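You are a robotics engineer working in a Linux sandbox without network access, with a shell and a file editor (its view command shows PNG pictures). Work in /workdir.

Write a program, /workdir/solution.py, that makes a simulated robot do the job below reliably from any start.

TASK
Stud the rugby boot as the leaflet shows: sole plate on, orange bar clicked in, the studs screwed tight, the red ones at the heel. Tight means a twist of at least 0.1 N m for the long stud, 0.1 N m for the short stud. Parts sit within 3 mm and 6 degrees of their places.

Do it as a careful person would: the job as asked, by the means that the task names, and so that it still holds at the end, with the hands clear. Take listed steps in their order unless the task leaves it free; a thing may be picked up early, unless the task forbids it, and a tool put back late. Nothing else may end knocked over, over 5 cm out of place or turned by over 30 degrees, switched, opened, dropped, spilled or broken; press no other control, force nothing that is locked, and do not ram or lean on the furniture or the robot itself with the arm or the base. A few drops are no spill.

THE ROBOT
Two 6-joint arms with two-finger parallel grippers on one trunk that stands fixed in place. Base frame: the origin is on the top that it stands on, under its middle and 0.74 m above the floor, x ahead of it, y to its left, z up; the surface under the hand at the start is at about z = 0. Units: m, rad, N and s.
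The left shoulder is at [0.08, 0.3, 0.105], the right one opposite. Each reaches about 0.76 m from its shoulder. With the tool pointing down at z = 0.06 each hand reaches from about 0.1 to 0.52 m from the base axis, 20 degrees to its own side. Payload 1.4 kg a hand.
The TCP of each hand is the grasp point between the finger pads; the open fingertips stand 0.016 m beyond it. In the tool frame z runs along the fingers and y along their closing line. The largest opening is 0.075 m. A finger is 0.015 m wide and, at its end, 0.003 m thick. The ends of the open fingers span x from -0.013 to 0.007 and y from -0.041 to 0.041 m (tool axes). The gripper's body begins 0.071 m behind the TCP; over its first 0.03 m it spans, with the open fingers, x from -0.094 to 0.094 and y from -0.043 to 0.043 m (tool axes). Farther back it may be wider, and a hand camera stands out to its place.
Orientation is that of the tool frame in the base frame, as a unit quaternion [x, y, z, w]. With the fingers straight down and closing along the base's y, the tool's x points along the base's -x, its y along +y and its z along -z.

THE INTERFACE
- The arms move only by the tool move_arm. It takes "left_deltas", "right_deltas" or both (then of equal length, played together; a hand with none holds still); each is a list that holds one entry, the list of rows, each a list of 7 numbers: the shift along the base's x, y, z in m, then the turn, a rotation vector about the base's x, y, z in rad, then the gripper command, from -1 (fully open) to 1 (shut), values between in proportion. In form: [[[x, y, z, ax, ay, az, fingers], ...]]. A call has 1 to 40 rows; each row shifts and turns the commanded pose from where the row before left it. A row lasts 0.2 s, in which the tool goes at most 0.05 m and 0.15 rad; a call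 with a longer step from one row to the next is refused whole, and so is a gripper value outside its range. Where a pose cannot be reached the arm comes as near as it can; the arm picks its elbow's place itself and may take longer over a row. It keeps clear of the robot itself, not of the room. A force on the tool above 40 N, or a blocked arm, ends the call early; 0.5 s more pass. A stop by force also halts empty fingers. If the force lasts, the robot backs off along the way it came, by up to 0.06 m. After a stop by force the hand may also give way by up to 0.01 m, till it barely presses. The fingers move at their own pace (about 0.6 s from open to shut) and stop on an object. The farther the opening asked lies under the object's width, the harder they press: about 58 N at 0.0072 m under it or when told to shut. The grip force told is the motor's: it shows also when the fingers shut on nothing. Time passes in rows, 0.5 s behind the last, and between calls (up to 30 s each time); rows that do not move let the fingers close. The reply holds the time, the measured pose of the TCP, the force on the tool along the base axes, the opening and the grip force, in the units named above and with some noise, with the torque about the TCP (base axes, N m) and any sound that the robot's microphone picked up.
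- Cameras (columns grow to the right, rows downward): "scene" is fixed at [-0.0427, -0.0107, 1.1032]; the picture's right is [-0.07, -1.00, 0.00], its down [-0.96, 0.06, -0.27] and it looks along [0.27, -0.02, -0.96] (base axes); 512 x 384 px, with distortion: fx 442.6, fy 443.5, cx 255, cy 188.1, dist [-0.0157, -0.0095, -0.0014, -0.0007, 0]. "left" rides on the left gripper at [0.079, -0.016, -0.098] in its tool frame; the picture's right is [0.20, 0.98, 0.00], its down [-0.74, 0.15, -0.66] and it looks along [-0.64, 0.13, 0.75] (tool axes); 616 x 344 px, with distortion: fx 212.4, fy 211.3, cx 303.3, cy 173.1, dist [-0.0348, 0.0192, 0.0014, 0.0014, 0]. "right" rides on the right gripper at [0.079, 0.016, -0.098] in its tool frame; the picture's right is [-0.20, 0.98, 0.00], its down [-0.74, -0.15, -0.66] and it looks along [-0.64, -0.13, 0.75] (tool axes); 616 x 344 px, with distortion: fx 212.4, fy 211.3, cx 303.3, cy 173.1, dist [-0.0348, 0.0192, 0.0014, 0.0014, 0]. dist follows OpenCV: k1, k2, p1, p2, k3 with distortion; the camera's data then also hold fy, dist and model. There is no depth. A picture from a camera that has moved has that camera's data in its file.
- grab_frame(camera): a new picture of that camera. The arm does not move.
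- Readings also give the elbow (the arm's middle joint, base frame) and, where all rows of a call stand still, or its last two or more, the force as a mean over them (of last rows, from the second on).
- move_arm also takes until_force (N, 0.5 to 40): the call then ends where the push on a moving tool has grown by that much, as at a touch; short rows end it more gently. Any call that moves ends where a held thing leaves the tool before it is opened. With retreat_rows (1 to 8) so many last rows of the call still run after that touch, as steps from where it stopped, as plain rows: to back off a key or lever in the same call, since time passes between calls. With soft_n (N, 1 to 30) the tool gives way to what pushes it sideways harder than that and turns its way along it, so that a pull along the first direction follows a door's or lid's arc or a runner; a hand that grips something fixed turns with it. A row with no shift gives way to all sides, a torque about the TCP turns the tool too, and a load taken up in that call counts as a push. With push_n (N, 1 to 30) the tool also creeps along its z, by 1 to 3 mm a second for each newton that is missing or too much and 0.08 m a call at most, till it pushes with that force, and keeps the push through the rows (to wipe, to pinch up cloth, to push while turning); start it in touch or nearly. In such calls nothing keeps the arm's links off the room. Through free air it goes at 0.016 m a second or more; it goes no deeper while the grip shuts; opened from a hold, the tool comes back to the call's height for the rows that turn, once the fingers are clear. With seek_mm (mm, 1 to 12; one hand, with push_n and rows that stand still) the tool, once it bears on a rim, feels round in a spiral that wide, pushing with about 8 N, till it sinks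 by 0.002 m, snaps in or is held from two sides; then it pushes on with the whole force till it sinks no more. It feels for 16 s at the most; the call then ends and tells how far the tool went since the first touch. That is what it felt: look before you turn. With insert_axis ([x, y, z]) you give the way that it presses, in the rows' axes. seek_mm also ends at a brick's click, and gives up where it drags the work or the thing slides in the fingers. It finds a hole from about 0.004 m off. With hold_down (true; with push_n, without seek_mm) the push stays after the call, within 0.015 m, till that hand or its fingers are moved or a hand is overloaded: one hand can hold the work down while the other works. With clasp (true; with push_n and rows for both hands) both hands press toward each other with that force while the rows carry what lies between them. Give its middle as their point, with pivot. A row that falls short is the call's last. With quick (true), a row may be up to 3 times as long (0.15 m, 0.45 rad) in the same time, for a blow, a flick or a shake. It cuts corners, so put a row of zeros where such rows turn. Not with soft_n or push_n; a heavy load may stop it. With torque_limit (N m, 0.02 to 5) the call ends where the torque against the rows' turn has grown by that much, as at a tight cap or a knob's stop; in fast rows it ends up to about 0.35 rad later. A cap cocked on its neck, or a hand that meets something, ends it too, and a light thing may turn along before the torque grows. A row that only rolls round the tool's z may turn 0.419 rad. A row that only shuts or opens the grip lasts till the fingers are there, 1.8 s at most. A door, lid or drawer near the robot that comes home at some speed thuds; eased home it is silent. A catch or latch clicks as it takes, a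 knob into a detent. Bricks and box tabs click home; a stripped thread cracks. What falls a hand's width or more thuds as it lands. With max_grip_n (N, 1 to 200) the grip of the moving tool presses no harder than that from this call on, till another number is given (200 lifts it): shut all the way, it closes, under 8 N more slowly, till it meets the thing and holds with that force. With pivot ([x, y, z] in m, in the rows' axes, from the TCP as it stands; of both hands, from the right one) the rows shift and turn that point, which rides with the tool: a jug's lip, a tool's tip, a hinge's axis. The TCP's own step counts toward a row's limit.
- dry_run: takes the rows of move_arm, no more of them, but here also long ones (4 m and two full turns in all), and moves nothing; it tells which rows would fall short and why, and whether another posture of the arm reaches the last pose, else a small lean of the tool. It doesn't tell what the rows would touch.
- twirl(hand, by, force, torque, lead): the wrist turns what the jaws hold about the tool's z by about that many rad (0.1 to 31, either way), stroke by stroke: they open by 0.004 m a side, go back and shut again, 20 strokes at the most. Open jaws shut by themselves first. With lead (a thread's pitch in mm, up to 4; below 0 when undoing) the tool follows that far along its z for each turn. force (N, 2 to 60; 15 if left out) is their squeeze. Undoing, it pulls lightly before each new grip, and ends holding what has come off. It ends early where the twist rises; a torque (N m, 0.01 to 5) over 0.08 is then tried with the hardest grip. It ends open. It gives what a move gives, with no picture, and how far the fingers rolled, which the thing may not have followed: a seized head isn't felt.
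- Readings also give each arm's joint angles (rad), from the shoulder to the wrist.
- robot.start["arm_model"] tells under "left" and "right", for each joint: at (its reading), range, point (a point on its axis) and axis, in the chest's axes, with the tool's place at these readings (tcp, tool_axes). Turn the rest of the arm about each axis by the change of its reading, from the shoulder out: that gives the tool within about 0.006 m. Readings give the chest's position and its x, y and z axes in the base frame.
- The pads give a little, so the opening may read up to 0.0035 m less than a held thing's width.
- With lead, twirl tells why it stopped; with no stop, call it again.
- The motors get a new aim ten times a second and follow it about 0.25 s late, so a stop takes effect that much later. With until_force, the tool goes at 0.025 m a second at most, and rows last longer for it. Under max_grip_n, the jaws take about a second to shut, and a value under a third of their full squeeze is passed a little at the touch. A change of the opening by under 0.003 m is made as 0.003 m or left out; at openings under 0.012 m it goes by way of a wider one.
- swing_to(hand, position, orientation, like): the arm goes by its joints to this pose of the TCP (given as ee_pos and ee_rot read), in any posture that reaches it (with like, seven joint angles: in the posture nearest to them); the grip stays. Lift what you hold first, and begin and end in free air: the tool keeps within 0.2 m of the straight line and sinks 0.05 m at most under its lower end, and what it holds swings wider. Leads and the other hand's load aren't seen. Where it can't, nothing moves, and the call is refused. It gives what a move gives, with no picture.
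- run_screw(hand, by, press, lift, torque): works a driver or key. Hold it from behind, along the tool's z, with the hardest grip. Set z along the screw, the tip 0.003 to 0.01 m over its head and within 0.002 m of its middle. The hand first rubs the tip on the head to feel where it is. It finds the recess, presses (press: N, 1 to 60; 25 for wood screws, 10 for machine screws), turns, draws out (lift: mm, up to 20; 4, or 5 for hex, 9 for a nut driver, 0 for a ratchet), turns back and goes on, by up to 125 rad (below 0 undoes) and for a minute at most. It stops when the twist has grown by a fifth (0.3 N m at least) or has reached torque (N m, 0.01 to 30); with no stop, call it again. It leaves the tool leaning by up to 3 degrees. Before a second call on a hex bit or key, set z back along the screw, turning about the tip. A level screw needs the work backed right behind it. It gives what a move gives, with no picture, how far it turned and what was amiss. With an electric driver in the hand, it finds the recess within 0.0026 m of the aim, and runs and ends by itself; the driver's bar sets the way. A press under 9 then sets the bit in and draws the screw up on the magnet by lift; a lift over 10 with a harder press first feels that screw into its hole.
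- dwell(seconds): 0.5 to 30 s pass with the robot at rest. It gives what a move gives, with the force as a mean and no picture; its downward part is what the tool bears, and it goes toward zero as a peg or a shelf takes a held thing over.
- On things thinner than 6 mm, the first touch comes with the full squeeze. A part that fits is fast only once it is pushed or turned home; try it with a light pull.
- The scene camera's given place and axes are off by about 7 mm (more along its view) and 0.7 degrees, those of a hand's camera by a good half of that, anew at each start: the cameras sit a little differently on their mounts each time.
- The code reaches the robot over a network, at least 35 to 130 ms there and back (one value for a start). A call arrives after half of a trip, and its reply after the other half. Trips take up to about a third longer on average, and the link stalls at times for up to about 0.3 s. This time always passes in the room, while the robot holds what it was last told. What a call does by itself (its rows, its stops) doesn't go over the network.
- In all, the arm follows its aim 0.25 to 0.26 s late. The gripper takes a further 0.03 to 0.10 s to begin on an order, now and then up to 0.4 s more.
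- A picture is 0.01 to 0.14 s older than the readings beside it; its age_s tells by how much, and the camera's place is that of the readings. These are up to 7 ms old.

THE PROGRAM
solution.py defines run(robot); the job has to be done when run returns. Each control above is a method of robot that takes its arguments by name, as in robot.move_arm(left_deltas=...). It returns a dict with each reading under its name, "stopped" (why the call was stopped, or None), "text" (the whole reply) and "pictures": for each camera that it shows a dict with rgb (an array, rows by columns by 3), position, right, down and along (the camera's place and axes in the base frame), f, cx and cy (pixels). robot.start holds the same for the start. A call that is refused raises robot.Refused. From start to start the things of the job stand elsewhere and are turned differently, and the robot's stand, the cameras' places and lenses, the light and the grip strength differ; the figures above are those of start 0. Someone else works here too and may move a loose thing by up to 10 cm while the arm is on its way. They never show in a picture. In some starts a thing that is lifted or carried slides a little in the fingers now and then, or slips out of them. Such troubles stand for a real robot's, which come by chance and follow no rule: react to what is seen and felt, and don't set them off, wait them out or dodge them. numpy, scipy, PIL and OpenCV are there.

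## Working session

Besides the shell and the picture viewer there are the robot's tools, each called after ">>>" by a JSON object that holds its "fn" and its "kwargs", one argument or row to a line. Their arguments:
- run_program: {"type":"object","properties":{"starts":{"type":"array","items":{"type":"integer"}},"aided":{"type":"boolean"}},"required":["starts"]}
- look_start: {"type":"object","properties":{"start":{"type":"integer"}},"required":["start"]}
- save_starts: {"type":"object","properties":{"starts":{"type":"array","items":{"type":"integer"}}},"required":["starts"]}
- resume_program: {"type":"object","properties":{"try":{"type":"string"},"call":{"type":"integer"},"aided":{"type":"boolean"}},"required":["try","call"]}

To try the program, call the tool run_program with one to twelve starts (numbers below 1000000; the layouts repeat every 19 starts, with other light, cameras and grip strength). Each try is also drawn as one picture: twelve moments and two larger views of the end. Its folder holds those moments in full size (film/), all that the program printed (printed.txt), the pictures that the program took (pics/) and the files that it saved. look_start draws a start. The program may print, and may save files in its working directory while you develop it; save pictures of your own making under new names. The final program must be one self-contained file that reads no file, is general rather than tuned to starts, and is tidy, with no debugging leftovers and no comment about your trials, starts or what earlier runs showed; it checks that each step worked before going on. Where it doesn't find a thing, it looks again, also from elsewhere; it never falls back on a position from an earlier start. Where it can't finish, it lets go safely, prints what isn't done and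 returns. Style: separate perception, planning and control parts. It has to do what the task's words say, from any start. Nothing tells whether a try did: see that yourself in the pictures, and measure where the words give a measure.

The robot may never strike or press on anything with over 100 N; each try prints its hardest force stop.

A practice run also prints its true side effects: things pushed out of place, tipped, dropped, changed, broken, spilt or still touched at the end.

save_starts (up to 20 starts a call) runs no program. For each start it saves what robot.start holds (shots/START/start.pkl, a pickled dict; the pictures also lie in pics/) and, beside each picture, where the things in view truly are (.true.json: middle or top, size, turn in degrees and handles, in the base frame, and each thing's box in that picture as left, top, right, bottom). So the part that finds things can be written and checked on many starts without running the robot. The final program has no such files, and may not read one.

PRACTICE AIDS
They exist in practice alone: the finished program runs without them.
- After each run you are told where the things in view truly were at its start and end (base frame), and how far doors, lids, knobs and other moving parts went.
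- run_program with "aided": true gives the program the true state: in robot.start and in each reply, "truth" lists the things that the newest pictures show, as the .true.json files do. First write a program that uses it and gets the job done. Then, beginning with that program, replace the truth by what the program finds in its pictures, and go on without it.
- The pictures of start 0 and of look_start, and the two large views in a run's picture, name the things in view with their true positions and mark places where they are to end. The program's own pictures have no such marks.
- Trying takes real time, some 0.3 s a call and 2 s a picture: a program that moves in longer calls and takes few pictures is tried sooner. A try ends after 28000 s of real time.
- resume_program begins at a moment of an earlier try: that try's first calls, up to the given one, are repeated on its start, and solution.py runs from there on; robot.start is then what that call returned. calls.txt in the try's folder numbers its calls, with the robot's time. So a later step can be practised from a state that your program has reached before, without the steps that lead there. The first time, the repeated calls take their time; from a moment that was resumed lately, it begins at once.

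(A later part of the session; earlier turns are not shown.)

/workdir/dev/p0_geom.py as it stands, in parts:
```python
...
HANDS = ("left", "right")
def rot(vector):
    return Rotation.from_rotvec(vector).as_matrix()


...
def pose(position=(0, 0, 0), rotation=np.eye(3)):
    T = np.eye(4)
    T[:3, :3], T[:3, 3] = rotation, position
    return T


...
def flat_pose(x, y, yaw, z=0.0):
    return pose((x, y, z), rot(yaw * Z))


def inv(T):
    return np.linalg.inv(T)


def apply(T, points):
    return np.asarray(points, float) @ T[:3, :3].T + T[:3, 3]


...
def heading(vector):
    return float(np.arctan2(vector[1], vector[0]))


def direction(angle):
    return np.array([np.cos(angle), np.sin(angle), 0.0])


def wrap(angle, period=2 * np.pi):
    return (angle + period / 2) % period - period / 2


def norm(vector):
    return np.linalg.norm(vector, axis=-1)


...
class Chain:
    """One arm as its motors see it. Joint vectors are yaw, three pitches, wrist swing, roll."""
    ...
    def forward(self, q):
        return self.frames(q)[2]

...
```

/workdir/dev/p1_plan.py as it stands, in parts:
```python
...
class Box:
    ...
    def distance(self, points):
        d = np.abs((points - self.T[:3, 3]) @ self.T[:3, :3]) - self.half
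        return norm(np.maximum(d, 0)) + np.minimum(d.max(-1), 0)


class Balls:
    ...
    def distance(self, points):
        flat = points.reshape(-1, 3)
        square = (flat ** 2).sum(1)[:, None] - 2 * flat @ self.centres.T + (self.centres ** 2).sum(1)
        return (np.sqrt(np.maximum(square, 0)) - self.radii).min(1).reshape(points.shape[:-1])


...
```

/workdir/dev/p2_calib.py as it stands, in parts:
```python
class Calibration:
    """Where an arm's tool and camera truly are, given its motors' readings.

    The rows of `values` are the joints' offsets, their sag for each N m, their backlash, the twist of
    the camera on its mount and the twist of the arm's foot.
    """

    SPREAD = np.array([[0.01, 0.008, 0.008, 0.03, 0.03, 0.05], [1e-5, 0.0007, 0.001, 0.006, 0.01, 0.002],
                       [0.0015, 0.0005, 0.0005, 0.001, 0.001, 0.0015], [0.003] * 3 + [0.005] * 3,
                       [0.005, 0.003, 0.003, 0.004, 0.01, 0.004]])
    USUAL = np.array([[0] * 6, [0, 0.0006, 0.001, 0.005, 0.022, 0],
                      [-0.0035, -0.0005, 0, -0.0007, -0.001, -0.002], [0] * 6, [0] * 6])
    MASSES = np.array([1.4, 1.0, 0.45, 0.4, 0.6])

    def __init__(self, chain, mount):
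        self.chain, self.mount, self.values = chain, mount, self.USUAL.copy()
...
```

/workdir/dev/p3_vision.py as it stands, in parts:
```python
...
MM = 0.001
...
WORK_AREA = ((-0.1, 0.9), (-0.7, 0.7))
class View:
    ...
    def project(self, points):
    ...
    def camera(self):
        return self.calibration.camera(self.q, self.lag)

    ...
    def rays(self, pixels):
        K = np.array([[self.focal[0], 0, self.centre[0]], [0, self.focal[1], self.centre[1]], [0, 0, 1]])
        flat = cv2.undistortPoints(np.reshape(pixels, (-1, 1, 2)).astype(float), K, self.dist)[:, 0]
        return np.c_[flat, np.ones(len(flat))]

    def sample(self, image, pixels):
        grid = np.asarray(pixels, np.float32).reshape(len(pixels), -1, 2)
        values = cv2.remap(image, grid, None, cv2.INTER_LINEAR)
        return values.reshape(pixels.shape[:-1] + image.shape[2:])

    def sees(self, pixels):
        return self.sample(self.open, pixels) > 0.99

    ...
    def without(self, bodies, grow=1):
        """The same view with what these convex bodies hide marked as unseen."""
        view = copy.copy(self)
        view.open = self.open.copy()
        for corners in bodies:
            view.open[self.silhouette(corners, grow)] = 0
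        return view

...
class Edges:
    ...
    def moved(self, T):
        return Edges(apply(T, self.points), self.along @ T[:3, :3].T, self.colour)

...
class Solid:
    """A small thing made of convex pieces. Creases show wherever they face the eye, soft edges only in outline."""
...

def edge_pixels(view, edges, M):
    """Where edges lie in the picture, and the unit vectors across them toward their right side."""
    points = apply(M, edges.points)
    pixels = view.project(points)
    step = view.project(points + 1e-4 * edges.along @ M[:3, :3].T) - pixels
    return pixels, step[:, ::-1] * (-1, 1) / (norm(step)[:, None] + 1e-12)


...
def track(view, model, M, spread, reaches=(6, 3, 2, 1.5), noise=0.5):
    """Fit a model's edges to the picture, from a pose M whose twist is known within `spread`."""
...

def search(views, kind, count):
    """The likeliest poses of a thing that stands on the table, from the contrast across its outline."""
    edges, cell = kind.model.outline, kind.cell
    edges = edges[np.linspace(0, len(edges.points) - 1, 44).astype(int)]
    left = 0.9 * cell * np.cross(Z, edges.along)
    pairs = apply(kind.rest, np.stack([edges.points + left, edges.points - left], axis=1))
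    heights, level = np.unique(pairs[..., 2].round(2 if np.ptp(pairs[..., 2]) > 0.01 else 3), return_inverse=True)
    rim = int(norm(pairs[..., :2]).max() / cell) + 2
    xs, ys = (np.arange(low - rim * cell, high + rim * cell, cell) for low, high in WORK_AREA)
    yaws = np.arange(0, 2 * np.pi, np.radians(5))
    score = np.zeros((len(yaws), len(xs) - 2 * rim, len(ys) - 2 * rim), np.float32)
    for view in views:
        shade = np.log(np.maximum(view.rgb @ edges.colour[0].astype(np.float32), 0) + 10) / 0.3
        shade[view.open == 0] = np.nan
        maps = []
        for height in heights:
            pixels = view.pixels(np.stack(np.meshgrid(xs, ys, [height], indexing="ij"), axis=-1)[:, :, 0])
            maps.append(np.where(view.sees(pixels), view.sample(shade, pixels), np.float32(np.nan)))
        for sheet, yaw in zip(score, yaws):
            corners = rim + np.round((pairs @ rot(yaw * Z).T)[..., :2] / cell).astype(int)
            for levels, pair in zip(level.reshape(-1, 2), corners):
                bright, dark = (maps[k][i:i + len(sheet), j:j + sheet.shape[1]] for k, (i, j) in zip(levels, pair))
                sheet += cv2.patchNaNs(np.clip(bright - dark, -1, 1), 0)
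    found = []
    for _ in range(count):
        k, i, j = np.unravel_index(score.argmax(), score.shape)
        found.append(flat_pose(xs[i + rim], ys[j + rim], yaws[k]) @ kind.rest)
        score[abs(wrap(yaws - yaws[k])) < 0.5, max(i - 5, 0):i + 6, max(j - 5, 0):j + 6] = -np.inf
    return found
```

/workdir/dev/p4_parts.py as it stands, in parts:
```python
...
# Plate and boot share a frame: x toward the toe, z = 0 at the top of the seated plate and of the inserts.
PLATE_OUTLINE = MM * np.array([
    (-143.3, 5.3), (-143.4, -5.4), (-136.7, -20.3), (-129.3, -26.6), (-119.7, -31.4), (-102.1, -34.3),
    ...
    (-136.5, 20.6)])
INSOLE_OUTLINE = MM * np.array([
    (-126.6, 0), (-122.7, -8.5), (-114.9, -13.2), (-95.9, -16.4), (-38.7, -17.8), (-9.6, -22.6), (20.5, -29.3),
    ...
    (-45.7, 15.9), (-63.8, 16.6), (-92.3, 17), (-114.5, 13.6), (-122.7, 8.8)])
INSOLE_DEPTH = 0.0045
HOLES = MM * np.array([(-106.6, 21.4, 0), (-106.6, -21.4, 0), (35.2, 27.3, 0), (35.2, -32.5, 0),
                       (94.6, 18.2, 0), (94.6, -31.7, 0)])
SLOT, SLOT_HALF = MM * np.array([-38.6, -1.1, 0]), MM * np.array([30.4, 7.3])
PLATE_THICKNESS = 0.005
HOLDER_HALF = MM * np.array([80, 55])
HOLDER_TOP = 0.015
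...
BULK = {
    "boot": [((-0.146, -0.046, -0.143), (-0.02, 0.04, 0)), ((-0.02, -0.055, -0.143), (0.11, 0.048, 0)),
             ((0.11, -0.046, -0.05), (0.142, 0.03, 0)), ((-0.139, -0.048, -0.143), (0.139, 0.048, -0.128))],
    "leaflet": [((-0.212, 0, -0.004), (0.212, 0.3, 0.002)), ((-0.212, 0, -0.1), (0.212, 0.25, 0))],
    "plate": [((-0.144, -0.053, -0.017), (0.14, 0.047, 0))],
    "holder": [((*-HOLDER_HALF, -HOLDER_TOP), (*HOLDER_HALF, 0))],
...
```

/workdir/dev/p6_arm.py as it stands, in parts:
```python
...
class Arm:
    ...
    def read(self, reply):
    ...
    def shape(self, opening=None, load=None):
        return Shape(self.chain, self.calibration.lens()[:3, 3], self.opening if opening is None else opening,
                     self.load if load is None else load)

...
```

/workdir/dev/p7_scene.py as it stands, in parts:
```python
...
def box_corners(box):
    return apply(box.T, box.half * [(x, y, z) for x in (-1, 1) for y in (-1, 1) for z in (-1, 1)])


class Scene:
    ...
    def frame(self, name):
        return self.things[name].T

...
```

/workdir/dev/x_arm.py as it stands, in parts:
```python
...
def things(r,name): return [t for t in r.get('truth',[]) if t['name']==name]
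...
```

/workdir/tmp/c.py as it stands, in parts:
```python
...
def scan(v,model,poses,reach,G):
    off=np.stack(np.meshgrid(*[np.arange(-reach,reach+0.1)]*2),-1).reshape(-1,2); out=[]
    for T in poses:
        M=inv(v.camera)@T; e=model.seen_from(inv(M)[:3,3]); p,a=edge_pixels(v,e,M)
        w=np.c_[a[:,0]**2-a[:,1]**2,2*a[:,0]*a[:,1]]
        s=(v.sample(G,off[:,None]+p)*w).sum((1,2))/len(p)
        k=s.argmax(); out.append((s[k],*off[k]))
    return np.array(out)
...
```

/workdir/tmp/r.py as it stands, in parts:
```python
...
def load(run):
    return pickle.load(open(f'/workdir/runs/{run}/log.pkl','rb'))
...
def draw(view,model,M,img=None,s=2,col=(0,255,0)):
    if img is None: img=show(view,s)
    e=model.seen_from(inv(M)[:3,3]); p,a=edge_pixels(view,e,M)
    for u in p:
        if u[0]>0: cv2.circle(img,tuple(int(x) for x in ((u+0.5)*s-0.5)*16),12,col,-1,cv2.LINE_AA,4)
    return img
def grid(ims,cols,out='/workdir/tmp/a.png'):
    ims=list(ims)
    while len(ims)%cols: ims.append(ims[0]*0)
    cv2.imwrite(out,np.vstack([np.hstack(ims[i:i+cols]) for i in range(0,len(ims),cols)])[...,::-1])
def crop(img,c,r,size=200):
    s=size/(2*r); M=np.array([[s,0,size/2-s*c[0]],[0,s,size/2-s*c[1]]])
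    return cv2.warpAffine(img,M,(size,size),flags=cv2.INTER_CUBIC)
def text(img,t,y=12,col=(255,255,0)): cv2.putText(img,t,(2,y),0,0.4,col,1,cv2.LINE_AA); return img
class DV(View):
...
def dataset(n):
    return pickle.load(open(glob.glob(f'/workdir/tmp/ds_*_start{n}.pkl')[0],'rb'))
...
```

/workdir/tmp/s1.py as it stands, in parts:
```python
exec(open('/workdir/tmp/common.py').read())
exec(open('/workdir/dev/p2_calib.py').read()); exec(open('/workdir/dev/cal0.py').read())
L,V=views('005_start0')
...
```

```bash
cd /workdir; cat > tmp/g5.py <<'EOF'
exec(open('/workdir/tmp/r.py').read())
for n in (1,3,9,11,12):
    L=load(f'027_start{n}'); st=L[0][1]
    out=[]
    for h in HANDS:
        c=Chain(st['arm_model'][h],np.array(st['chest position'])); q=(np.array(st[h+'_joint angles'])[c.JOINTS]-c.zero)*c.sign
        out+=[c.base,np.array([c.shoulder,c.upper,c.fore,c.neck,c.crank,*c.tcp]),(c.forward(q)[:3,3]-st[h+'_ee_pos'])*1000]
    print(n,*out,st['chest position'])
print(st['arm_model']['left'])
import json
d=json.load(open(glob.glob('/workdir/shots/0/pics/*scene.true.json')[0])); d=d if isinstance(d,list) else [v for v in d.values() if isinstance(v,list)][0]
for t in d: print(t['name'],t['size'])
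EOF
python tmp/g5.py
```

```text
1 [0.06   0.3001 0.105 ] [ 0.02    0.264   0.2522  0.074  -0.2402  0.044  -0.      0.1663] [-0.0456  0.051   0.1715] [ 0.06   -0.2999  0.105 ] [ 0.02    0.264   0.2522  0.0739 -0.2402  0.044   0.      0.1663] [-0.5157 -0.3606  0.116 ] [-0.0, 0.0001, 0.105]
3 [0.06   0.3    0.1049] [ 0.02    0.264   0.2522  0.074  -0.2403  0.044   0.      0.1664] [-0.0717 -0.2658  0.1292] [ 0.06   -0.3     0.1049] [ 0.02    0.264   0.2523  0.074  -0.2402  0.044  -0.      0.1662] [-0.1165 -0.1455 -0.2803] [-0.0, -0.0, 0.1049]
9 [0.06   0.2998 0.1048] [ 0.02    0.2641  0.2522  0.074  -0.2401  0.0439  0.      0.1663] [ 0.2245 -0.3469 -0.6326] [ 0.06   -0.3002  0.1048] [ 0.02    0.264   0.2523  0.0739 -0.2401  0.044   0.      0.1663] [-0.1549 -0.2844  0.0622] [-0.0, -0.0002, 0.1048]
11 [0.0601 0.2999 0.1048] [ 0.02    0.264   0.2523  0.074  -0.2401  0.044   0.      0.1663] [-0.2194 -0.271  -0.7772] [ 0.0601 -0.3001  0.1048] [ 0.02    0.264   0.2522  0.074  -0.2406  0.044  -0.      0.1663] [ 0.3568  0.0768 -0.0352] [0.0001, -0.0001, 0.1048]
12 [0.0601 0.2999 0.1052] [ 0.02    0.264   0.2522  0.074  -0.2404  0.0441 -0.      0.1664] [-0.2465  0.2216  0.7987] [ 0.0601 -0.3001  0.1052] [ 0.02    0.2641  0.2523  0.074  -0.2401  0.044  -0.      0.1662] [ 0.2435  0.0507 -0.1345] [0.0001, -0.0001, 0.1052]
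{'at': [0.00768, 0.4372, 0.0, 1.33588, 1.37637, 1.5598, 0.01379], 'range': [[-2.58309, 3.01942], [-1.53589, 2.05949], [0.0, 0.0], [0.03491, 3.05433], [-1.53589, 1.53589], [0.03491, 3.10669], [-2.05949, 2.05949]], 'point': [[0.06, 0.3, -0.0409], [0.08, 0.2998, 0.0], [0.08, 0.2998, 0.0], [0.1918, 0.299, 0.2392], [0.4438, 0.297, 0.2488], [0.4827, 0.2968, 0.1745], [0.443, 0.2967, 0.1395]], 'axis': [[0.0, 0.0, -1.0], [0.0077, 1.0, 0.0], [0.0, 0.0, 0.0], [0.0077, 1.0, 0.0], [0.0077, 1.0, 0.0], [0.9999, -0.0077, -0.0078], [0.0079, 0.0109, 0.9999]], 'slides': [False, False, False, False, False, False, False], 'tcp': [0.3979, 0.295, 0.0088], 'tool_axes': [[-1.0, -0.0061, 0.0079], [-0.0062, 0.9999, -0.0108], [-0.0079, -0.0109, -0.9999]]}
sole plate [0.284, 0.099, 0.005]
torsion bar [0.06, 0.014, 0.014]
long stud [0.017, 0.02, 0.028]
long stud [0.017, 0.02, 0.028]
short stud [0.017, 0.02, 0.024]
short stud [0.017, 0.02, 0.024]
short stud [0.017, 0.02, 0.024]
short stud [0.017, 0.02, 0.024]
stud holder [0.159, 0.109, 0.015]
sole plate rest [0.182, 0.09, 0.012]
leaflet [0.42, 0.193, 0.265]
```

```bash
cd /workdir; python - <<'EOF'
import re,numpy as np,textwrap
s=open('dev/p2_calib.py').read()
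a=s.index("    SPREAD = np.array([[0.01,"); b=s.index("    MASSES")
s=s[:a]+'''    SPREAD = 0.001 * np.array([[7, 5, 5, 30, 25, 50], [0.01, 0.3, 0.4, 3, 5, 0.3], [0.7] * 6,
                               [3, 2.5, 4.5, 4.5, 4.5, 7], [7, 3, 2, 3.5, 4.5, 3]])
    USUAL = 0.001 * np.array([[0, 5, 3, 0, 0, 0], [0, 0.55, 0.7, 6, 23, 0], [-3.3, -0.8, 0, -0.5, -0.3, -0.7],
                              [0] * 6, [4.5, 0, -1.5, 0, -16, 0]])
'''+s[b:]
open('dev/p2_calib.py','w').write(s)
s=open('dev/p4_parts.py').read()
def scale(s,name,end):
    a=s.index(name+" = "); b=s.index(end,a)
    body=s[a:b]; body=re.sub(r'(?<![\w.])-?\d+\.?\d*',lambda m:('%.1f'%(float(m.group())*1.0025)).replace('.0','') if abs(float(m.group()))>0 else m.group(),body)
    return s[:a]+body+s[b:]
s=scale(s,'PLATE_OUTLINE','INSOLE_OUTLINE'); s=scale(s,'INSOLE_OUTLINE','INSOLE_DEPTH'); s=scale(s,'HOLES','SLOT,')
s=s.replace("[-38.6, -1.1, 0]","[-38.7, -1.1, 0]").replace("[80, 55]","[79.7, 54.7]")
open('dev/p4_parts.py','w').write(s); print(s[s.index('HOLES'):s.index('PLATE_TH')])
import json,glob
for n in range(19):
    seen={}
    for f in glob.glob(f'shots/{n}/pics/*.true.json'):
        d=json.load(open(f)); d=d if isinstance(d,list) else [v for v in d.values() if isinstance(v,list)][0]
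        for t in d: seen[(t['name'],tuple(t['centre']))]=t
    print(n,sum('stud' in k[0] and 'holder' not in k[0] for k in seen),[(t['name'][0],t['centre'],t['yaw'],t['tilt']) for t in seen.values() if 'stud' in t['name'] and round(t['tilt']) not in(0,90,100)],end='; ')
EOF
```

```text
HOLES = MM * np.array([(-106.9, 21.5, 0), (-106.9, -21.5, 0), (35.3, 27.4, 0), (35.3, -32.6, 0),
                       (94.8, 18.2, 0), (94.8, -31.8, 0)])
SLOT, SLOT_HALF = MM * np.array([-38.7, -1.1, 0]), MM * np.array([30.4, 7.3])

0 6 []; 1 6 []; 2 6 [('s', [0.265, 0.177, 0.009], 69.0, 106)]; 3 6 []; 4 6 []; 5 6 [('l', [0.13, -0.232, 0.009], 115.0, 104)]; 6 5 []; 7 5 []; 8 6 []; 9 5 []; 10 6 []; 11 6 []; 12 6 []; 13 5 []; 14 6 []; 15 6 []; 16 6 [('s', [0.256, -0.294, 0.01], 124.0, 112)]; 17 6 []; 18 6 []; 
```

```bash
cd /workdir
python - <<'EOF'
s=open('dev/p3_vision.py').read()
s=s.replace("def edge_pixels",'''class Placed:
    """A model that is given another frame."""

    def __init__(self, model, T):
        self.model, self.T = model, T

    def seen_from(self, eye):
        return self.model.seen_from(apply(inv(self.T), eye)).moved(self.T)


def edge_pixels''')
a=s.index("def search(")
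s=s[:a]+'''def scan(view, model, poses, shifts):
    """How well the picture's gradients agree with a model's edges, for each pose M and each shift in pixels."""
    gx, gy = (cv2.Sobel(view.rgb, cv2.CV_32F, *order, scale=1 / 8) for order in ((1, 0), (0, 1)))
    xx, xy, yy = (gx * gx).sum(2), (gx * gy).sum(2), (gy * gy).sum(2)
    steep = np.sqrt(xx + yy + 1e-6)
    grain = np.dstack([xx - yy, 2 * xy]) * (view.open / steep / (steep + 0.06 * view.rgb.mean()))[..., None]
    scores = []
    for M in poses:
        pixels, across = edge_pixels(view, model.seen_from(inv(M)[:3, 3]), M)
        wanted = np.c_[across[:, 0] ** 2 - across[:, 1] ** 2, 2 * across.prod(1)]
        scores.append((view.sample(grain, shifts[:, None] + pixels) * wanted).sum((1, 2)) / len(pixels))
    return np.array(scores)


'''+s[a:]
open('dev/p3_vision.py','w').write(s)
EOF
cat > dev/p4b_spots.py <<'EOF'

# A stud's frame has its origin on the seat, z toward the tip of the cone and x through a corner of the hex.
HEX_FLATS, HEX_HEIGHT, SHANK = 0.017, 0.008, 0.007
STUD_LENGTH = {"long": 0.0208, "short": 0.0169}
BAR_CORNERS = MM * np.array([(s * x, y, z) for s in (-1, 1) for y in (-7, 7) for x, z in ((30, 0), (30, 7), (18, 14))])


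def ring(radius, z, count):
    return np.array([radius * direction(angle) + z * Z for angle in np.arange(count) * 2 * np.pi / count])


def stud_solid(length):
    corner = HEX_FLATS / np.sqrt(3)
    pieces = [(corner, 0, corner, HEX_HEIGHT, 6), (0.0075, HEX_HEIGHT, 0.0061, length, 20), (0.0023, 0, 0.0023, -SHANK, 10)]
    return Solid([np.vstack([ring(r0, z0, n), ring(r1, z1, n)]) for r0, z0, r1, z1, n in pieces], 0.0015)


@dataclass
class Piece:
    """A kind of small part: its shape, its middle and size, and the ways it can lie (tilt about y, roll about z)."""
    model: Solid
    middle: np.ndarray
    radius: float
    attitudes: tuple

    def lying(self, tilt, roll):
        """Its pose when it lies so with its middle over the origin."""
        R = rot(np.radians(tilt) * Y) @ rot(np.radians(roll) * Z)
        return pose((*-(R @ self.middle)[:2], -(self.model.corners @ R[2]).min()), R)


PIECES = {
    "long": Piece(stud_solid(STUD_LENGTH["long"]), 0.009 * Z, 0.014, ((100, 30), (106, 0), (180, 0), (49, 30))),
    "short": Piece(stud_solid(STUD_LENGTH["short"]), 0.007 * Z, 0.013,
                   ((90, 30), (105, 30), (112, 0), (180, 0), (49, 30))),
    "bar": Piece(Solid([BAR_CORNERS], 0.003), 0.007 * Z, 0.031, ((0, 0), (90, 90), (180, 0))),
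}


@dataclass
class Part:
    """A small part that has been seen closely, and the height of what it rests on."""
    kind: str
    T: np.ndarray
    ground: float
    score: float = 0.0

    @property
    def middle(self):
        return apply(self.T, PIECES[self.kind].middle)

    @property
    def tilt(self):
        return np.arccos(np.clip(self.T[2, 2], -1, 1))


def locate(view, kind, point, ground, rests, yaws, reach):
    """The part near a point, in the likeliest of these rest poses and turns."""
    piece, to_camera, eye = PIECES[kind], inv(view.camera), view.camera[:3, 3]
    pixel = norm(point - eye) / view.focal[0]
    steps = np.arange(-np.ceil(reach / pixel), reach / pixel + 1, max(1, reach / pixel // 10))
    shifts = np.stack(np.meshgrid(steps, steps), axis=-1).reshape(-1, 2)
    found = []
    for rest, handicap in rests:
        model = Placed(piece.model, rest)
        scores = scan(view, model, [to_camera @ flat_pose(*point[:2], yaw, ground) for yaw in yaws], shifts)
        k, j = np.unravel_index(scores.argmax(), scores.shape)
        middle = np.r_[point[:2], ground + apply(rest, piece.middle)[2]]
        ray = view.camera[:3, :3] @ view.rays(view.pixels(middle) + shifts[j])[0]
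        place = flat_pose(*(eye + ray * (middle[2] - eye[2]) / ray[2])[:2], yaws[k], ground)
        fit = track(view, model, to_camera @ place, (0.002, 0.002, 0.0003, 0.01, 0.01, 0.08), (2, 1.5, 1.5))
        score = max(scores.max(), scan(view, model, [fit.M], np.zeros((1, 2))).max())
        found.append(Part(kind, view.camera @ fit.M @ rest, ground, score - handicap))
    return max(found, key=lambda part: part.score)


def ramp(value, low, high):
    return np.clip((value - low) / (high - low), 0, 1)


def tints(rgb, seen):
    """How red, how grey and how orange each cell of a plan view is against the table round it."""
    r, g, b = np.moveaxis(np.log(rgb + 6), -1, 0)
    shades = np.dstack([r - g, g - b, g / 2])
    shades -= np.median(shades[seen], axis=0)
    coded = np.clip(128 + 150 * shades * seen[..., None], 0, 255).astype(np.uint8)
    ruddy, yellow, bright = np.moveaxis(shades - (cv2.medianBlur(coded, 25) - 128.0) / 150, -1, 0)
    strong, orange = ramp(ruddy, 0.25, 0.5), ramp(yellow - 0.15 * ruddy, 0, 0.12)
    return np.dstack([strong * (1 - orange), ramp(-ruddy - yellow, 0.04, 0.25) * ramp(bright, -0.2, 0), strong * orange])


class TablePlan:
    """A plan of the table that tells where the colours of the small parts were seen, and how well."""

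    CELL = 0.0025

    def __init__(self):
        xs, ys = (np.arange(low, high, self.CELL) for low, high in WORK_AREA)
        self.points = np.stack(np.meshgrid(xs, ys, [0.0], indexing="ij"), axis=-1)[:, :, 0]
        self.colours, self.sight = np.zeros(self.points.shape), np.zeros(self.points.shape[:2])

    def add(self, views, ground):
        """Take in pictures of one moment; they outweigh older ones."""
        self.points[..., 2] = ground(self.points) + 0.012
        colours, sight = 0 * self.colours, 0 * self.sight
        for view in views:
            pixels, way = view.pixels(self.points), view.camera[:3, 3] - self.points
            sharpness = np.minimum((view.focal[0] * self.CELL * way[..., 2] / norm(way) ** 2) ** 2, 4)
            seen = view.sees(pixels) & (sharpness > 0.2)
            if seen.sum() > 500:
                colours += (seen * sharpness)[..., None] * tints(view.sample(view.rgb, pixels), seen)
                sight += seen * sharpness
        older = np.where(sight > 0, np.minimum(self.sight, 0.5), self.sight)
        self.sight = older + sight
        self.colours = (older[..., None] * self.colours + colours) / np.maximum(self.sight, 0.01)[..., None]

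    def erase(self, point, radius):
        self.colours[norm(self.points[..., :2] - point[:2]) < radius] = 0

    def spots(self, kind, least=0.15):
        """Points where a part of this kind seems to be, and how clearly, the clearest first."""
        size, sure = 4 if kind == "bar" else 2, self.sight / (self.sight + 0.3)
        colour = self.colours[..., list(PIECES).index(kind)] * sure
        rivals = colour + self.colours[..., 2] * (kind == "long") + 0.25 * (kind == "short") * (sure < 0.3)
        near = cv2.GaussianBlur(colour, (0, 0), size)
        clear = near - 2 * cv2.GaussianBlur(rivals, (0, 0), 4 * size)
        peaks = np.argwhere((near == cv2.dilate(near, np.ones((4 * size + 1,) * 2))) & (clear > least))
        return sorted(((self.points[i, j].copy(), clear[i, j]) for i, j in peaks), key=lambda spot: -spot[1])
EOF
cat > tmp/t14.py <<'EOF'
exec(open('/workdir/tmp/r.py').read())
NAME={'long':'long stud','short':'short stud','bar':'torsion bar'}
def hidden(v,things):
    boxes=[Box(things[n],lo,hi) for n in('boot','leaflet','plate') for lo,hi in BULK[n]]+[Box(pose((0.06,s*0.3,0)),(-0.05,-0.105,0),(0.045,0.105,0.02)) for s in(-1,1)]
    bodies=[box_corners(b) for b in boxes]+[np.vstack([ring(0.055,0,12),ring(0.055,0.045,12)]),np.vstack([ring(0.035,0.04,8),ring(0.03,0.5,8)-(0.12,0,0)])]
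    return v.without([apply(inv(v.camera),b) for b in bodies],2)
ims=[]
for n in map(int,sys.argv[1:]):
    d=dataset(n); th=d['things0']; V=[hidden(DV(x,True),th) for x in d['views'] if x['tag']=='survey' and (x['hand'] or n!=9)]
    H=Box(th['holder'],*BULK['holder'][0]); ground=lambda p:0.015*(H.distance(p*(1,1,0)+(0,0,0.005))<0)
    plan=TablePlan(); plan.add(V,ground)
    tr={}
    for x in d['views']:
        if x['tag']=='survey':
            for t in x['truth']: tr[(t['name'],round(t['centre'][0],2),round(t['centre'][1],2))]=t
    line=f'{n:2d} '
    for k in PIECES:
        T=np.array([t['centre'][:2] for t in tr.values() if t['name']==NAME[k]]); line+=f' |{k[0]}{len(T)}: '
        for p,s in plan.spots(k,0.08)[:len(T)+2]:
            e=norm(T-p[:2]).min(); line+=f'{s*100:.0f}'+(' ' if e<0.025 else f'x{p[:2].round(2)} ' if s>0.2 else 'x ')
    line+=' || '; th=d['things']; H=Box(th['holder'],*BULK['holder'][0])
    for x in d['views']:
        k={v:k for k,v in NAME.items()}.get(x['tag'])
        if k is None: continue
        v=hidden(DV(x),th); ts=[t for t in x['truth'] if t['name']==x['tag']]
        if not ts: continue
        t=min(ts,key=lambda t:norm(v.pixels(np.array(t['centre']))-(303,105)))
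        pl=TablePlan(); pl.add([v],ground); sp=pl.spots(k)
        if not sp: line+='NONE '; continue
        p,s=min(sp,key=lambda s:norm(s[0]-t['centre'])); g=float(ground(p)); t0=time.time()
        rests=[(PIECES[k].lying(*a),0.01*(i>0)) for i,a in enumerate(PIECES[k].attitudes)]+([(pose(),0)] if g>0 else [])
        part=locate(DV(x),k,p,g,rests,np.radians(np.arange(0,360,6)),0.012 if k=='bar' else 0.008)
        tilt=np.degrees(part.tilt); yaw=np.degrees(heading(part.T[:,2] if 20<tilt<160 and k!='bar' else part.T[:,0]))
        err=wrap(yaw-t['yaw']+(30 if k!='bar' and tilt<20 else 0),180 if k=='bar' else 60 if tilt<20 else 360); bad=abs(err)>6 or abs(tilt-t['tilt'])>4
        line+=f"{k[0]}{part.score*100:.0f}"+(f"[yaw {err:.0f} tilt {tilt:.0f}/{t['tilt']}] " if bad else ' ')
        if bad: M=inv(v.camera)@part.T; ims.append(text(crop(draw(v,PIECES[k].model,M,s=5),v.pixels(part.middle)*5,5*0.025*212/norm(M[:3,3]),200),f"{n} {err:.0f} {tilt:.0f}/{t['tilt']}"))
    print(line)
print(time.time()-t0)
if ims: grid(ims[:18],6)
EOF
python tmp/t14.py 0 1 2 3 4 5 6 7 8 9 10 11 12 13
```

```text
 0  |l2: 54 36  |s4: 53 52 49 48 16x 16x  |b1: 40  || b71 b52 s43 s41 l55 l56 s41[yaw -8 tilt 105/90] s43 l38 l39 s41 s46 s44 s47 
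 1  |l2: 45 38  |s4: 54 53 52 47 30x[ 0.84 -0.26] 14x  |b1: 40  || b73 l33 s46 s52 s40[yaw -27 tilt 0/0] l52 s46 
 2  |l2: 53 53  |s4: 54 51 49 43 27x[0.8  0.35] 17x  |b1: 38  || l37 s44 b77 s38 l35 s38 s40 
 3  |l2: 46 42  |s4: 52 52 50 47 25x[ 0.83 -0.19] 19x  |b1: 38  || s42[yaw 150 tilt 180/90] b69 s42[yaw 27 tilt 0/0] s45 l53 l40 s47 
 4  |l2: 46 33  |s4: 52 51 50 46 17x 13x  |b1: 38  || b77 l47 s40[yaw -9 tilt 105/90] s39 l51 s41[yaw 88 tilt 180/90] s39[yaw -92 tilt 112/90] 
 5  |l2: 53 48  |s4: 54 52 51 50 28x[ 0.79 -0.5 ] 20x[0.38 0.7 ]  |b1: 37  || NONE s39 s45 l42[yaw 110 tilt 49/104] s45 s41[yaw 21 tilt 0/0] l37[yaw -5 tilt 49/100] 
 6  |l2: 52 36  |s4: 54 53 52 50 17x 12x  |b1: 40  || b77 s43[yaw -148 tilt 180/90] s46 l37 s41[yaw 5 tilt 105/90] l43 s36 
 7  |l2: 51 46  |s4: 54 51 51 48 30x[ 0.56 -0.34] 17x  |b1: 40  || l53 l54 s41 s39 s43[yaw -8 tilt 105/90] s40 b73 b86 s40[yaw -100 tilt 90/90] s39[yaw 78 tilt 180/90] l39 l43 s45[yaw -3 tilt 49/90] s46[yaw -148 tilt 180/90] 
 8  |l2: 49 24  |s4: 55 54 53 50 23x[ 0.79 -0.29] 21x[ 0.83 -0.3 ]  |b1: 39  || b66 l47 s40 s34 l34[yaw -2 tilt 49/100] s42[yaw -121 tilt 49/90] s32 
 9  |l2: 48 43  |s4: 51 50 49 46 26x[ 0.83 -0.21] 16x  |b1: 30  || NONE s43 l42 s44 s36[yaw 7 tilt 0/0] l36[yaw 6 tilt 49/100] s39[yaw -163 tilt 105/90] 
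10  |l2: 51 50  |s4: 53 51 48 48 18x 17x  |b1: 37  || b75 l49 s48 s42[yaw 30 tilt 0/0] s41 s36 l47 
11  |l2: 53 51  |s4: 51 50 49 47 19x 14x  |b1: 38  || b87 s41 l44 s39[yaw -6 tilt 0/0] l41[yaw -18 tilt 49/100] s37[yaw -25 tilt 0/0] s32[yaw -6 tilt 49/90] 
12  |l2: 52 52  |s4: 53 53 52 49 28x[-0.05 -0.3 ] 16x  |b1: 45  || l30[yaw 104 tilt 49/100] s44 s45 l38[yaw 3 tilt 49/100] s40 s42 
13  |l2: 55 49  |s4: 55 54 53 49 19x 15x  |b1: 39  || b77 s42 s48 l34[yaw -7 tilt 49/100] l40 s44 s43 
0.4462869167327881
```

View /workdir/tmp/a.png

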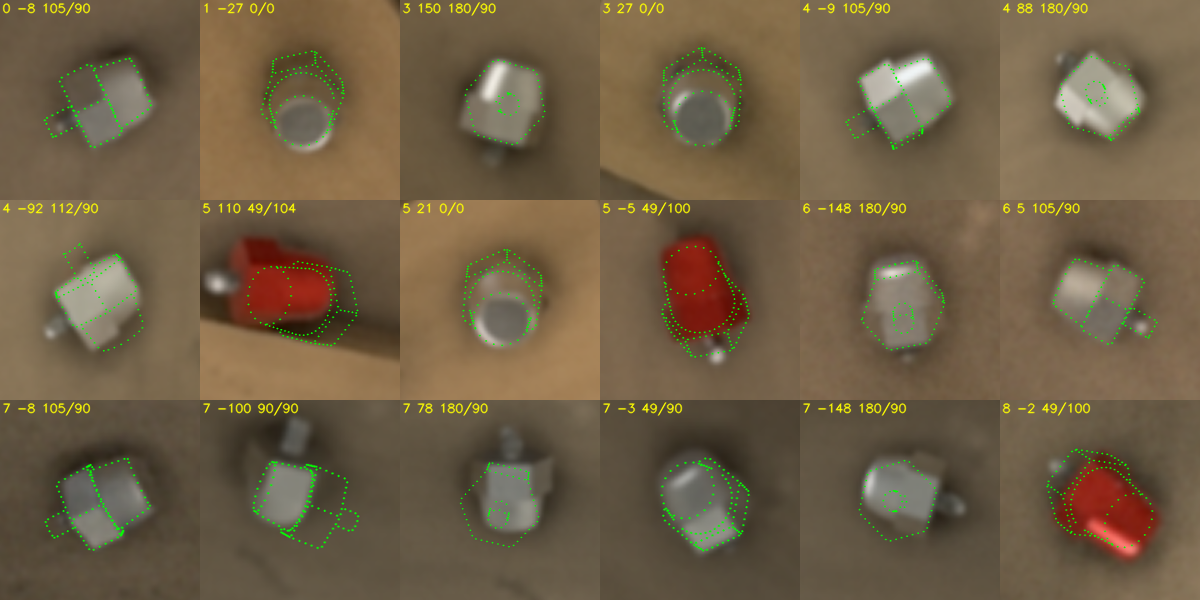

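```bash
cd /workdir; python - <<'EOF'
s=open('tmp/t14.py').read()
a=s.index("t0=time.time()\n        rests"); 
open('tmp/t16.py','w').write(s[:a]+"""t0=0
        if k!='bar':
            c=np.round(v.pixels(p)).astype(int); w=DV(x); out.append(dict(n=n,k=k,p=p,g=g,t=t,d=w.__dict__|dict(rgb=w.rgb.astype(np.float16),open=w.open>0,truth=None)))
pickle.dump(out,open('tmp/close2.pkl','wb')); print(len(out))
""".replace("ims=[]","") )
s=open('tmp/t16.py').read().replace("ims=[]","out=[]"); open('tmp/t16.py','w').write(s)
EOF
python tmp/t16.py 0 1 2 3 4 5 6 7 8 9 10 11 12 13
cat > tmp/t17.py <<'EOF'
exec(open('/workdir/tmp/r.py').read())
def stud_solid(length):
    corner = HEX_FLATS / np.sqrt(3)
    pieces = [(corner, 0, corner, HEX_HEIGHT, 6), (0.0076, HEX_HEIGHT-0.001, 0.0061, length, 20), (0.0023, 0.001, 0.0023, -SHANK, 10)]
    return Solid([np.vstack([ring(r0, z0, n), ring(r1, z1, n)]) for r0, z0, r1, z1, n in pieces], 0.0015)
MOD={k:stud_solid(STUD_LENGTH[k]) for k in STUD_LENGTH}
SEG={}
for k,m in MOD.items():
    P=m.edges.points; A=m.edges.along
    d=norm(P[:,None]-P)+np.eye(len(P)); par=abs(A@A.T)>0.9; SEG[k]=np.where(par,d,1).min(1).clip(0.001,0.0025)
yaws=np.radians(np.arange(0,360,6)); B=[]
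for it in pickle.load(open('tmp/close2.pkl','rb')):
    v=DV.__new__(DV); v.__dict__=it['d']; v.rgb=v.rgb.astype(np.float32); v.open=v.open.astype(np.float32); k=it['k']; pc=PIECES[k]
    rests=[pc.lying(*a) for a in pc.attitudes]+([pose()] if it['g']>0 else []); tilts=[a[0] for a in pc.attitudes]+[0]; H=[]
    px=norm(it['p']-v.camera[:3,3])/v.focal[0]
    for r,tl in zip(rests,tilts):
        for y in yaws[:10 if tl in(0,180) else 60]:
            M=inv(v.camera)@flat_pose(*it['p'][:2],y,it['g'])@r; e=MOD[k].seen_from(inv(M)[:3,3]); p,a=edge_pixels(v,e,M)
            idx=norm(e.points[:,None]-MOD[k].edges.points).argmin(1)
            ln=norm(v.project(apply(M,e.points+e.along*SEG[k][idx,None]))-p)*px
            H.append((tl,y,p.astype(np.float32),np.c_[a[:,0]**2-a[:,1]**2,2*a.prod(1)].astype(np.float32),ln))
    c=np.round(v.pixels(it['p'])).astype(int)-60; pad=cv2.copyMakeBorder(v.rgb,60,60,60,60,cv2.BORDER_REPLICATE)[c[1]+60:c[1]+180,c[0]+60:c[0]+180].copy()
    B.append(dict(n=it['n'],k=k,t=it['t'],px=px,c=c,rgb=pad,H=H,mean=v.rgb.mean()))
pickle.dump(B,open('tmp/bench.pkl','wb'))
EOF
python tmp/t17.py; cat > tmp/t18.py <<'EOF'
import pickle,cv2,numpy as np,sys
B=pickle.load(open('/workdir/tmp/bench.pkl','rb'))
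wrap=lambda a,p:(a+p/2)%p-p/2
def grain(rgb,mode,s0,chroma):
    L=np.log(rgb+8) if mode=='log' else rgb/(np.median(rgb)+8)
    m=L.mean(2,keepdims=True); L=m+chroma*(L-m)
    gx,gy=(cv2.Sobel(L,cv2.CV_32F,*o,scale=1/8) for o in((1,0),(0,1))); xx,xy,yy=(gx*gx).sum(2),(gx*gy).sum(2),(gy*gy).sum(2); st=np.sqrt(xx+yy+1e-9)
    return (np.dstack([xx-yy,2*xy])/(st*(st+s0))[...,None]).astype(np.float32)
for mode,s0,chroma in eval(sys.argv[1]):
    S=[]
    for b in B:
        G=grain(b['rgb'],mode,s0,chroma); r=np.ceil(0.008/b['px']); st=np.arange(-r,r+1); sh=(np.stack(np.meshgrid(st,st),-1).reshape(-1,1,2)-b['c']).astype(np.float32)
        S.append(np.array([(tl,y,(cv2.remap(G,sh+p,None,cv2.INTER_LINEAR).reshape(len(sh),-1)@(w*ln[:,None]).ravel()).max()*1000,ln.sum()*1000) for tl,y,p,w,ln in b['H']]))
    out=[]
    for c in (0,0.1,0.15,0.2,0.3):
        mg=[]; bad=[]
        for b,s in zip(B,S):
            t=b['t']; sc=s[:,2]-c*s[:,3]
            ok=(s[:,0]==0) if t['tilt']<5 else (abs(s[:,0]-t['tilt'])<25)&(abs(wrap(np.degrees(s[:,1])-t['yaw'],360))<20)
            mg.append(sc[ok].max()/sc[~ok].max()-1)
            if mg[-1]<0: bad.append((b['n'],b['k'][0],int(s[sc.argmax(),0])))
        mg=np.array(mg); out.append(f"c{c}: bad {(mg<0).sum()} p10 {np.percentile(mg,10):.2f} med {np.median(mg):.2f}")
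    print(mode,s0,chroma,' | '.join(out))
EOF
export OMP_NUM_THREADS=1; (python tmp/t18.py "[('lin',0.06,1),('log',0.06,1),('log',0.15,1)]" > tmp/o1.txt & python tmp/t18.py "[('log',0.025,1),('log',0.06,2.5),('lin',0.15,2.5)]"; wait); cat tmp/o1.txt
```

```text
96
log 0.025 1 c0: bad 7 p10 0.02 med 0.22 | c0.1: bad 7 p10 0.02 med 0.31 | c0.15: bad 8 p10 0.02 med 0.37 | c0.2: bad 8 p10 0.03 med 0.44 | c0.3: bad 9 p10 0.04 med 0.80
log 0.06 2.5 c0: bad 8 p10 0.04 med 0.31 | c0.1: bad 9 p10 0.04 med 0.42 | c0.15: bad 9 p10 0.04 med 0.52 | c0.2: bad 7 p10 0.05 med 0.65 | c0.3: bad 12 p10 -0.06 med 1.16
lin 0.15 2.5 c0: bad 7 p10 0.03 med 0.31 | c0.1: bad 8 p10 0.06 med 0.50 | c0.15: bad 8 p10 0.09 med 0.69 | c0.2: bad 7 p10 0.11 med 1.04 | c0.3: bad 59 p10 -6.79 med -1.17
lin 0.06 1 c0: bad 7 p10 0.03 med 0.24 | c0.1: bad 8 p10 0.04 med 0.36 | c0.15: bad 7 p10 0.05 med 0.45 | c0.2: bad 7 p10 0.07 med 0.62 | c0.3: bad 19 p10 -3.54 med 1.11
log 0.06 1 c0: bad 6 p10 0.04 med 0.27 | c0.1: bad 6 p10 0.05 med 0.38 | c0.15: bad 7 p10 0.07 med 0.49 | c0.2: bad 7 p10 0.10 med 0.60 | c0.3: bad 16 p10 -2.82 med 1.08
log 0.15 1 c0: bad 5 p10 0.06 med 0.32 | c0.1: bad 7 p10 0.11 med 0.53 | c0.15: bad 7 p10 0.15 med 0.72 | c0.2: bad 8 p10 0.18 med 1.05 | c0.3: bad 62 p10 -6.09 med -1.17
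```

```bash
cd /workdir && ls && cat parts.txt && cat mk && wc -l parts/*.py 2>/dev/null; ls dev tmp | head -100
```

```text
dev
mk
mkx
parts.txt
pics
runs
shots
solution.py
start0
tmp
dev/p0_geom.py dev/p1_plan.py dev/p2_calib.py dev/p3_vision.py dev/p4_parts.py dev/p4b_spots.py dev/p5_map.py dev/p7_scene.py dev/p6_arm.py dev/p8_job.py
#!/bin/bash
cd /workdir; cat $(cat parts.txt) dev/dbg.py "$@" > solution.py; python -c "import solution"
dev:
cal0.py
dbg.py
e1.py
e2.py
e3.py
e3run.py
kin.py
lib0.py
p0_geom.py
p1_plan.py
p2_calib.py
p3_vision.py
p4_parts.py
p4b_spots.py
p5_map.py
p6_arm.py
p7_scene.py
p8_job.py
x1.py
x10.py
x11.py
x12.py
x2.py
x3.py
x4.py
x5.py
x6.py
x7.py
x8.py
x9.py
x_arm.py
y1.py

tmp:
a.png
an1.py
an2.py
an3.py
b.png
bench.pkl
c.png
c.py
cam.py
close.pkl
close2.pkl
common.py
crop.py
ds_026_start0.pkl
ds_026_start7.pkl
ds_027_start1.pkl
ds_027_start10.pkl
ds_027_start11.pkl
ds_027_start12.pkl
ds_027_start13.pkl
ds_027_start2.pkl
ds_027_start3.pkl
ds_027_start4.pkl
ds_027_start5.pkl
ds_027_start6.pkl
ds_027_start8.pkl
ds_027_start9.pkl
fit0.py
g1.py
g2.py
g3.py
g4.py
g5.py
k.py
k_boot.png
k_holder.png
k_leaflet.png
k_plate.png
kin.py
kinfit.py
l1.py
l2.py
l3.py
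l4.py
layouts.py
learn.py
learn2.py
learn3.py
mean_boot-0.004.npy
mean_boot0.npy
mean_plate0.npy
mont.py
o1.txt
outl.txt
pts.pkl
r.py
s1.py
s2.py
s3.py
s4.py
s5.py
s6.py
s7.py
s8.py
s9.py
```

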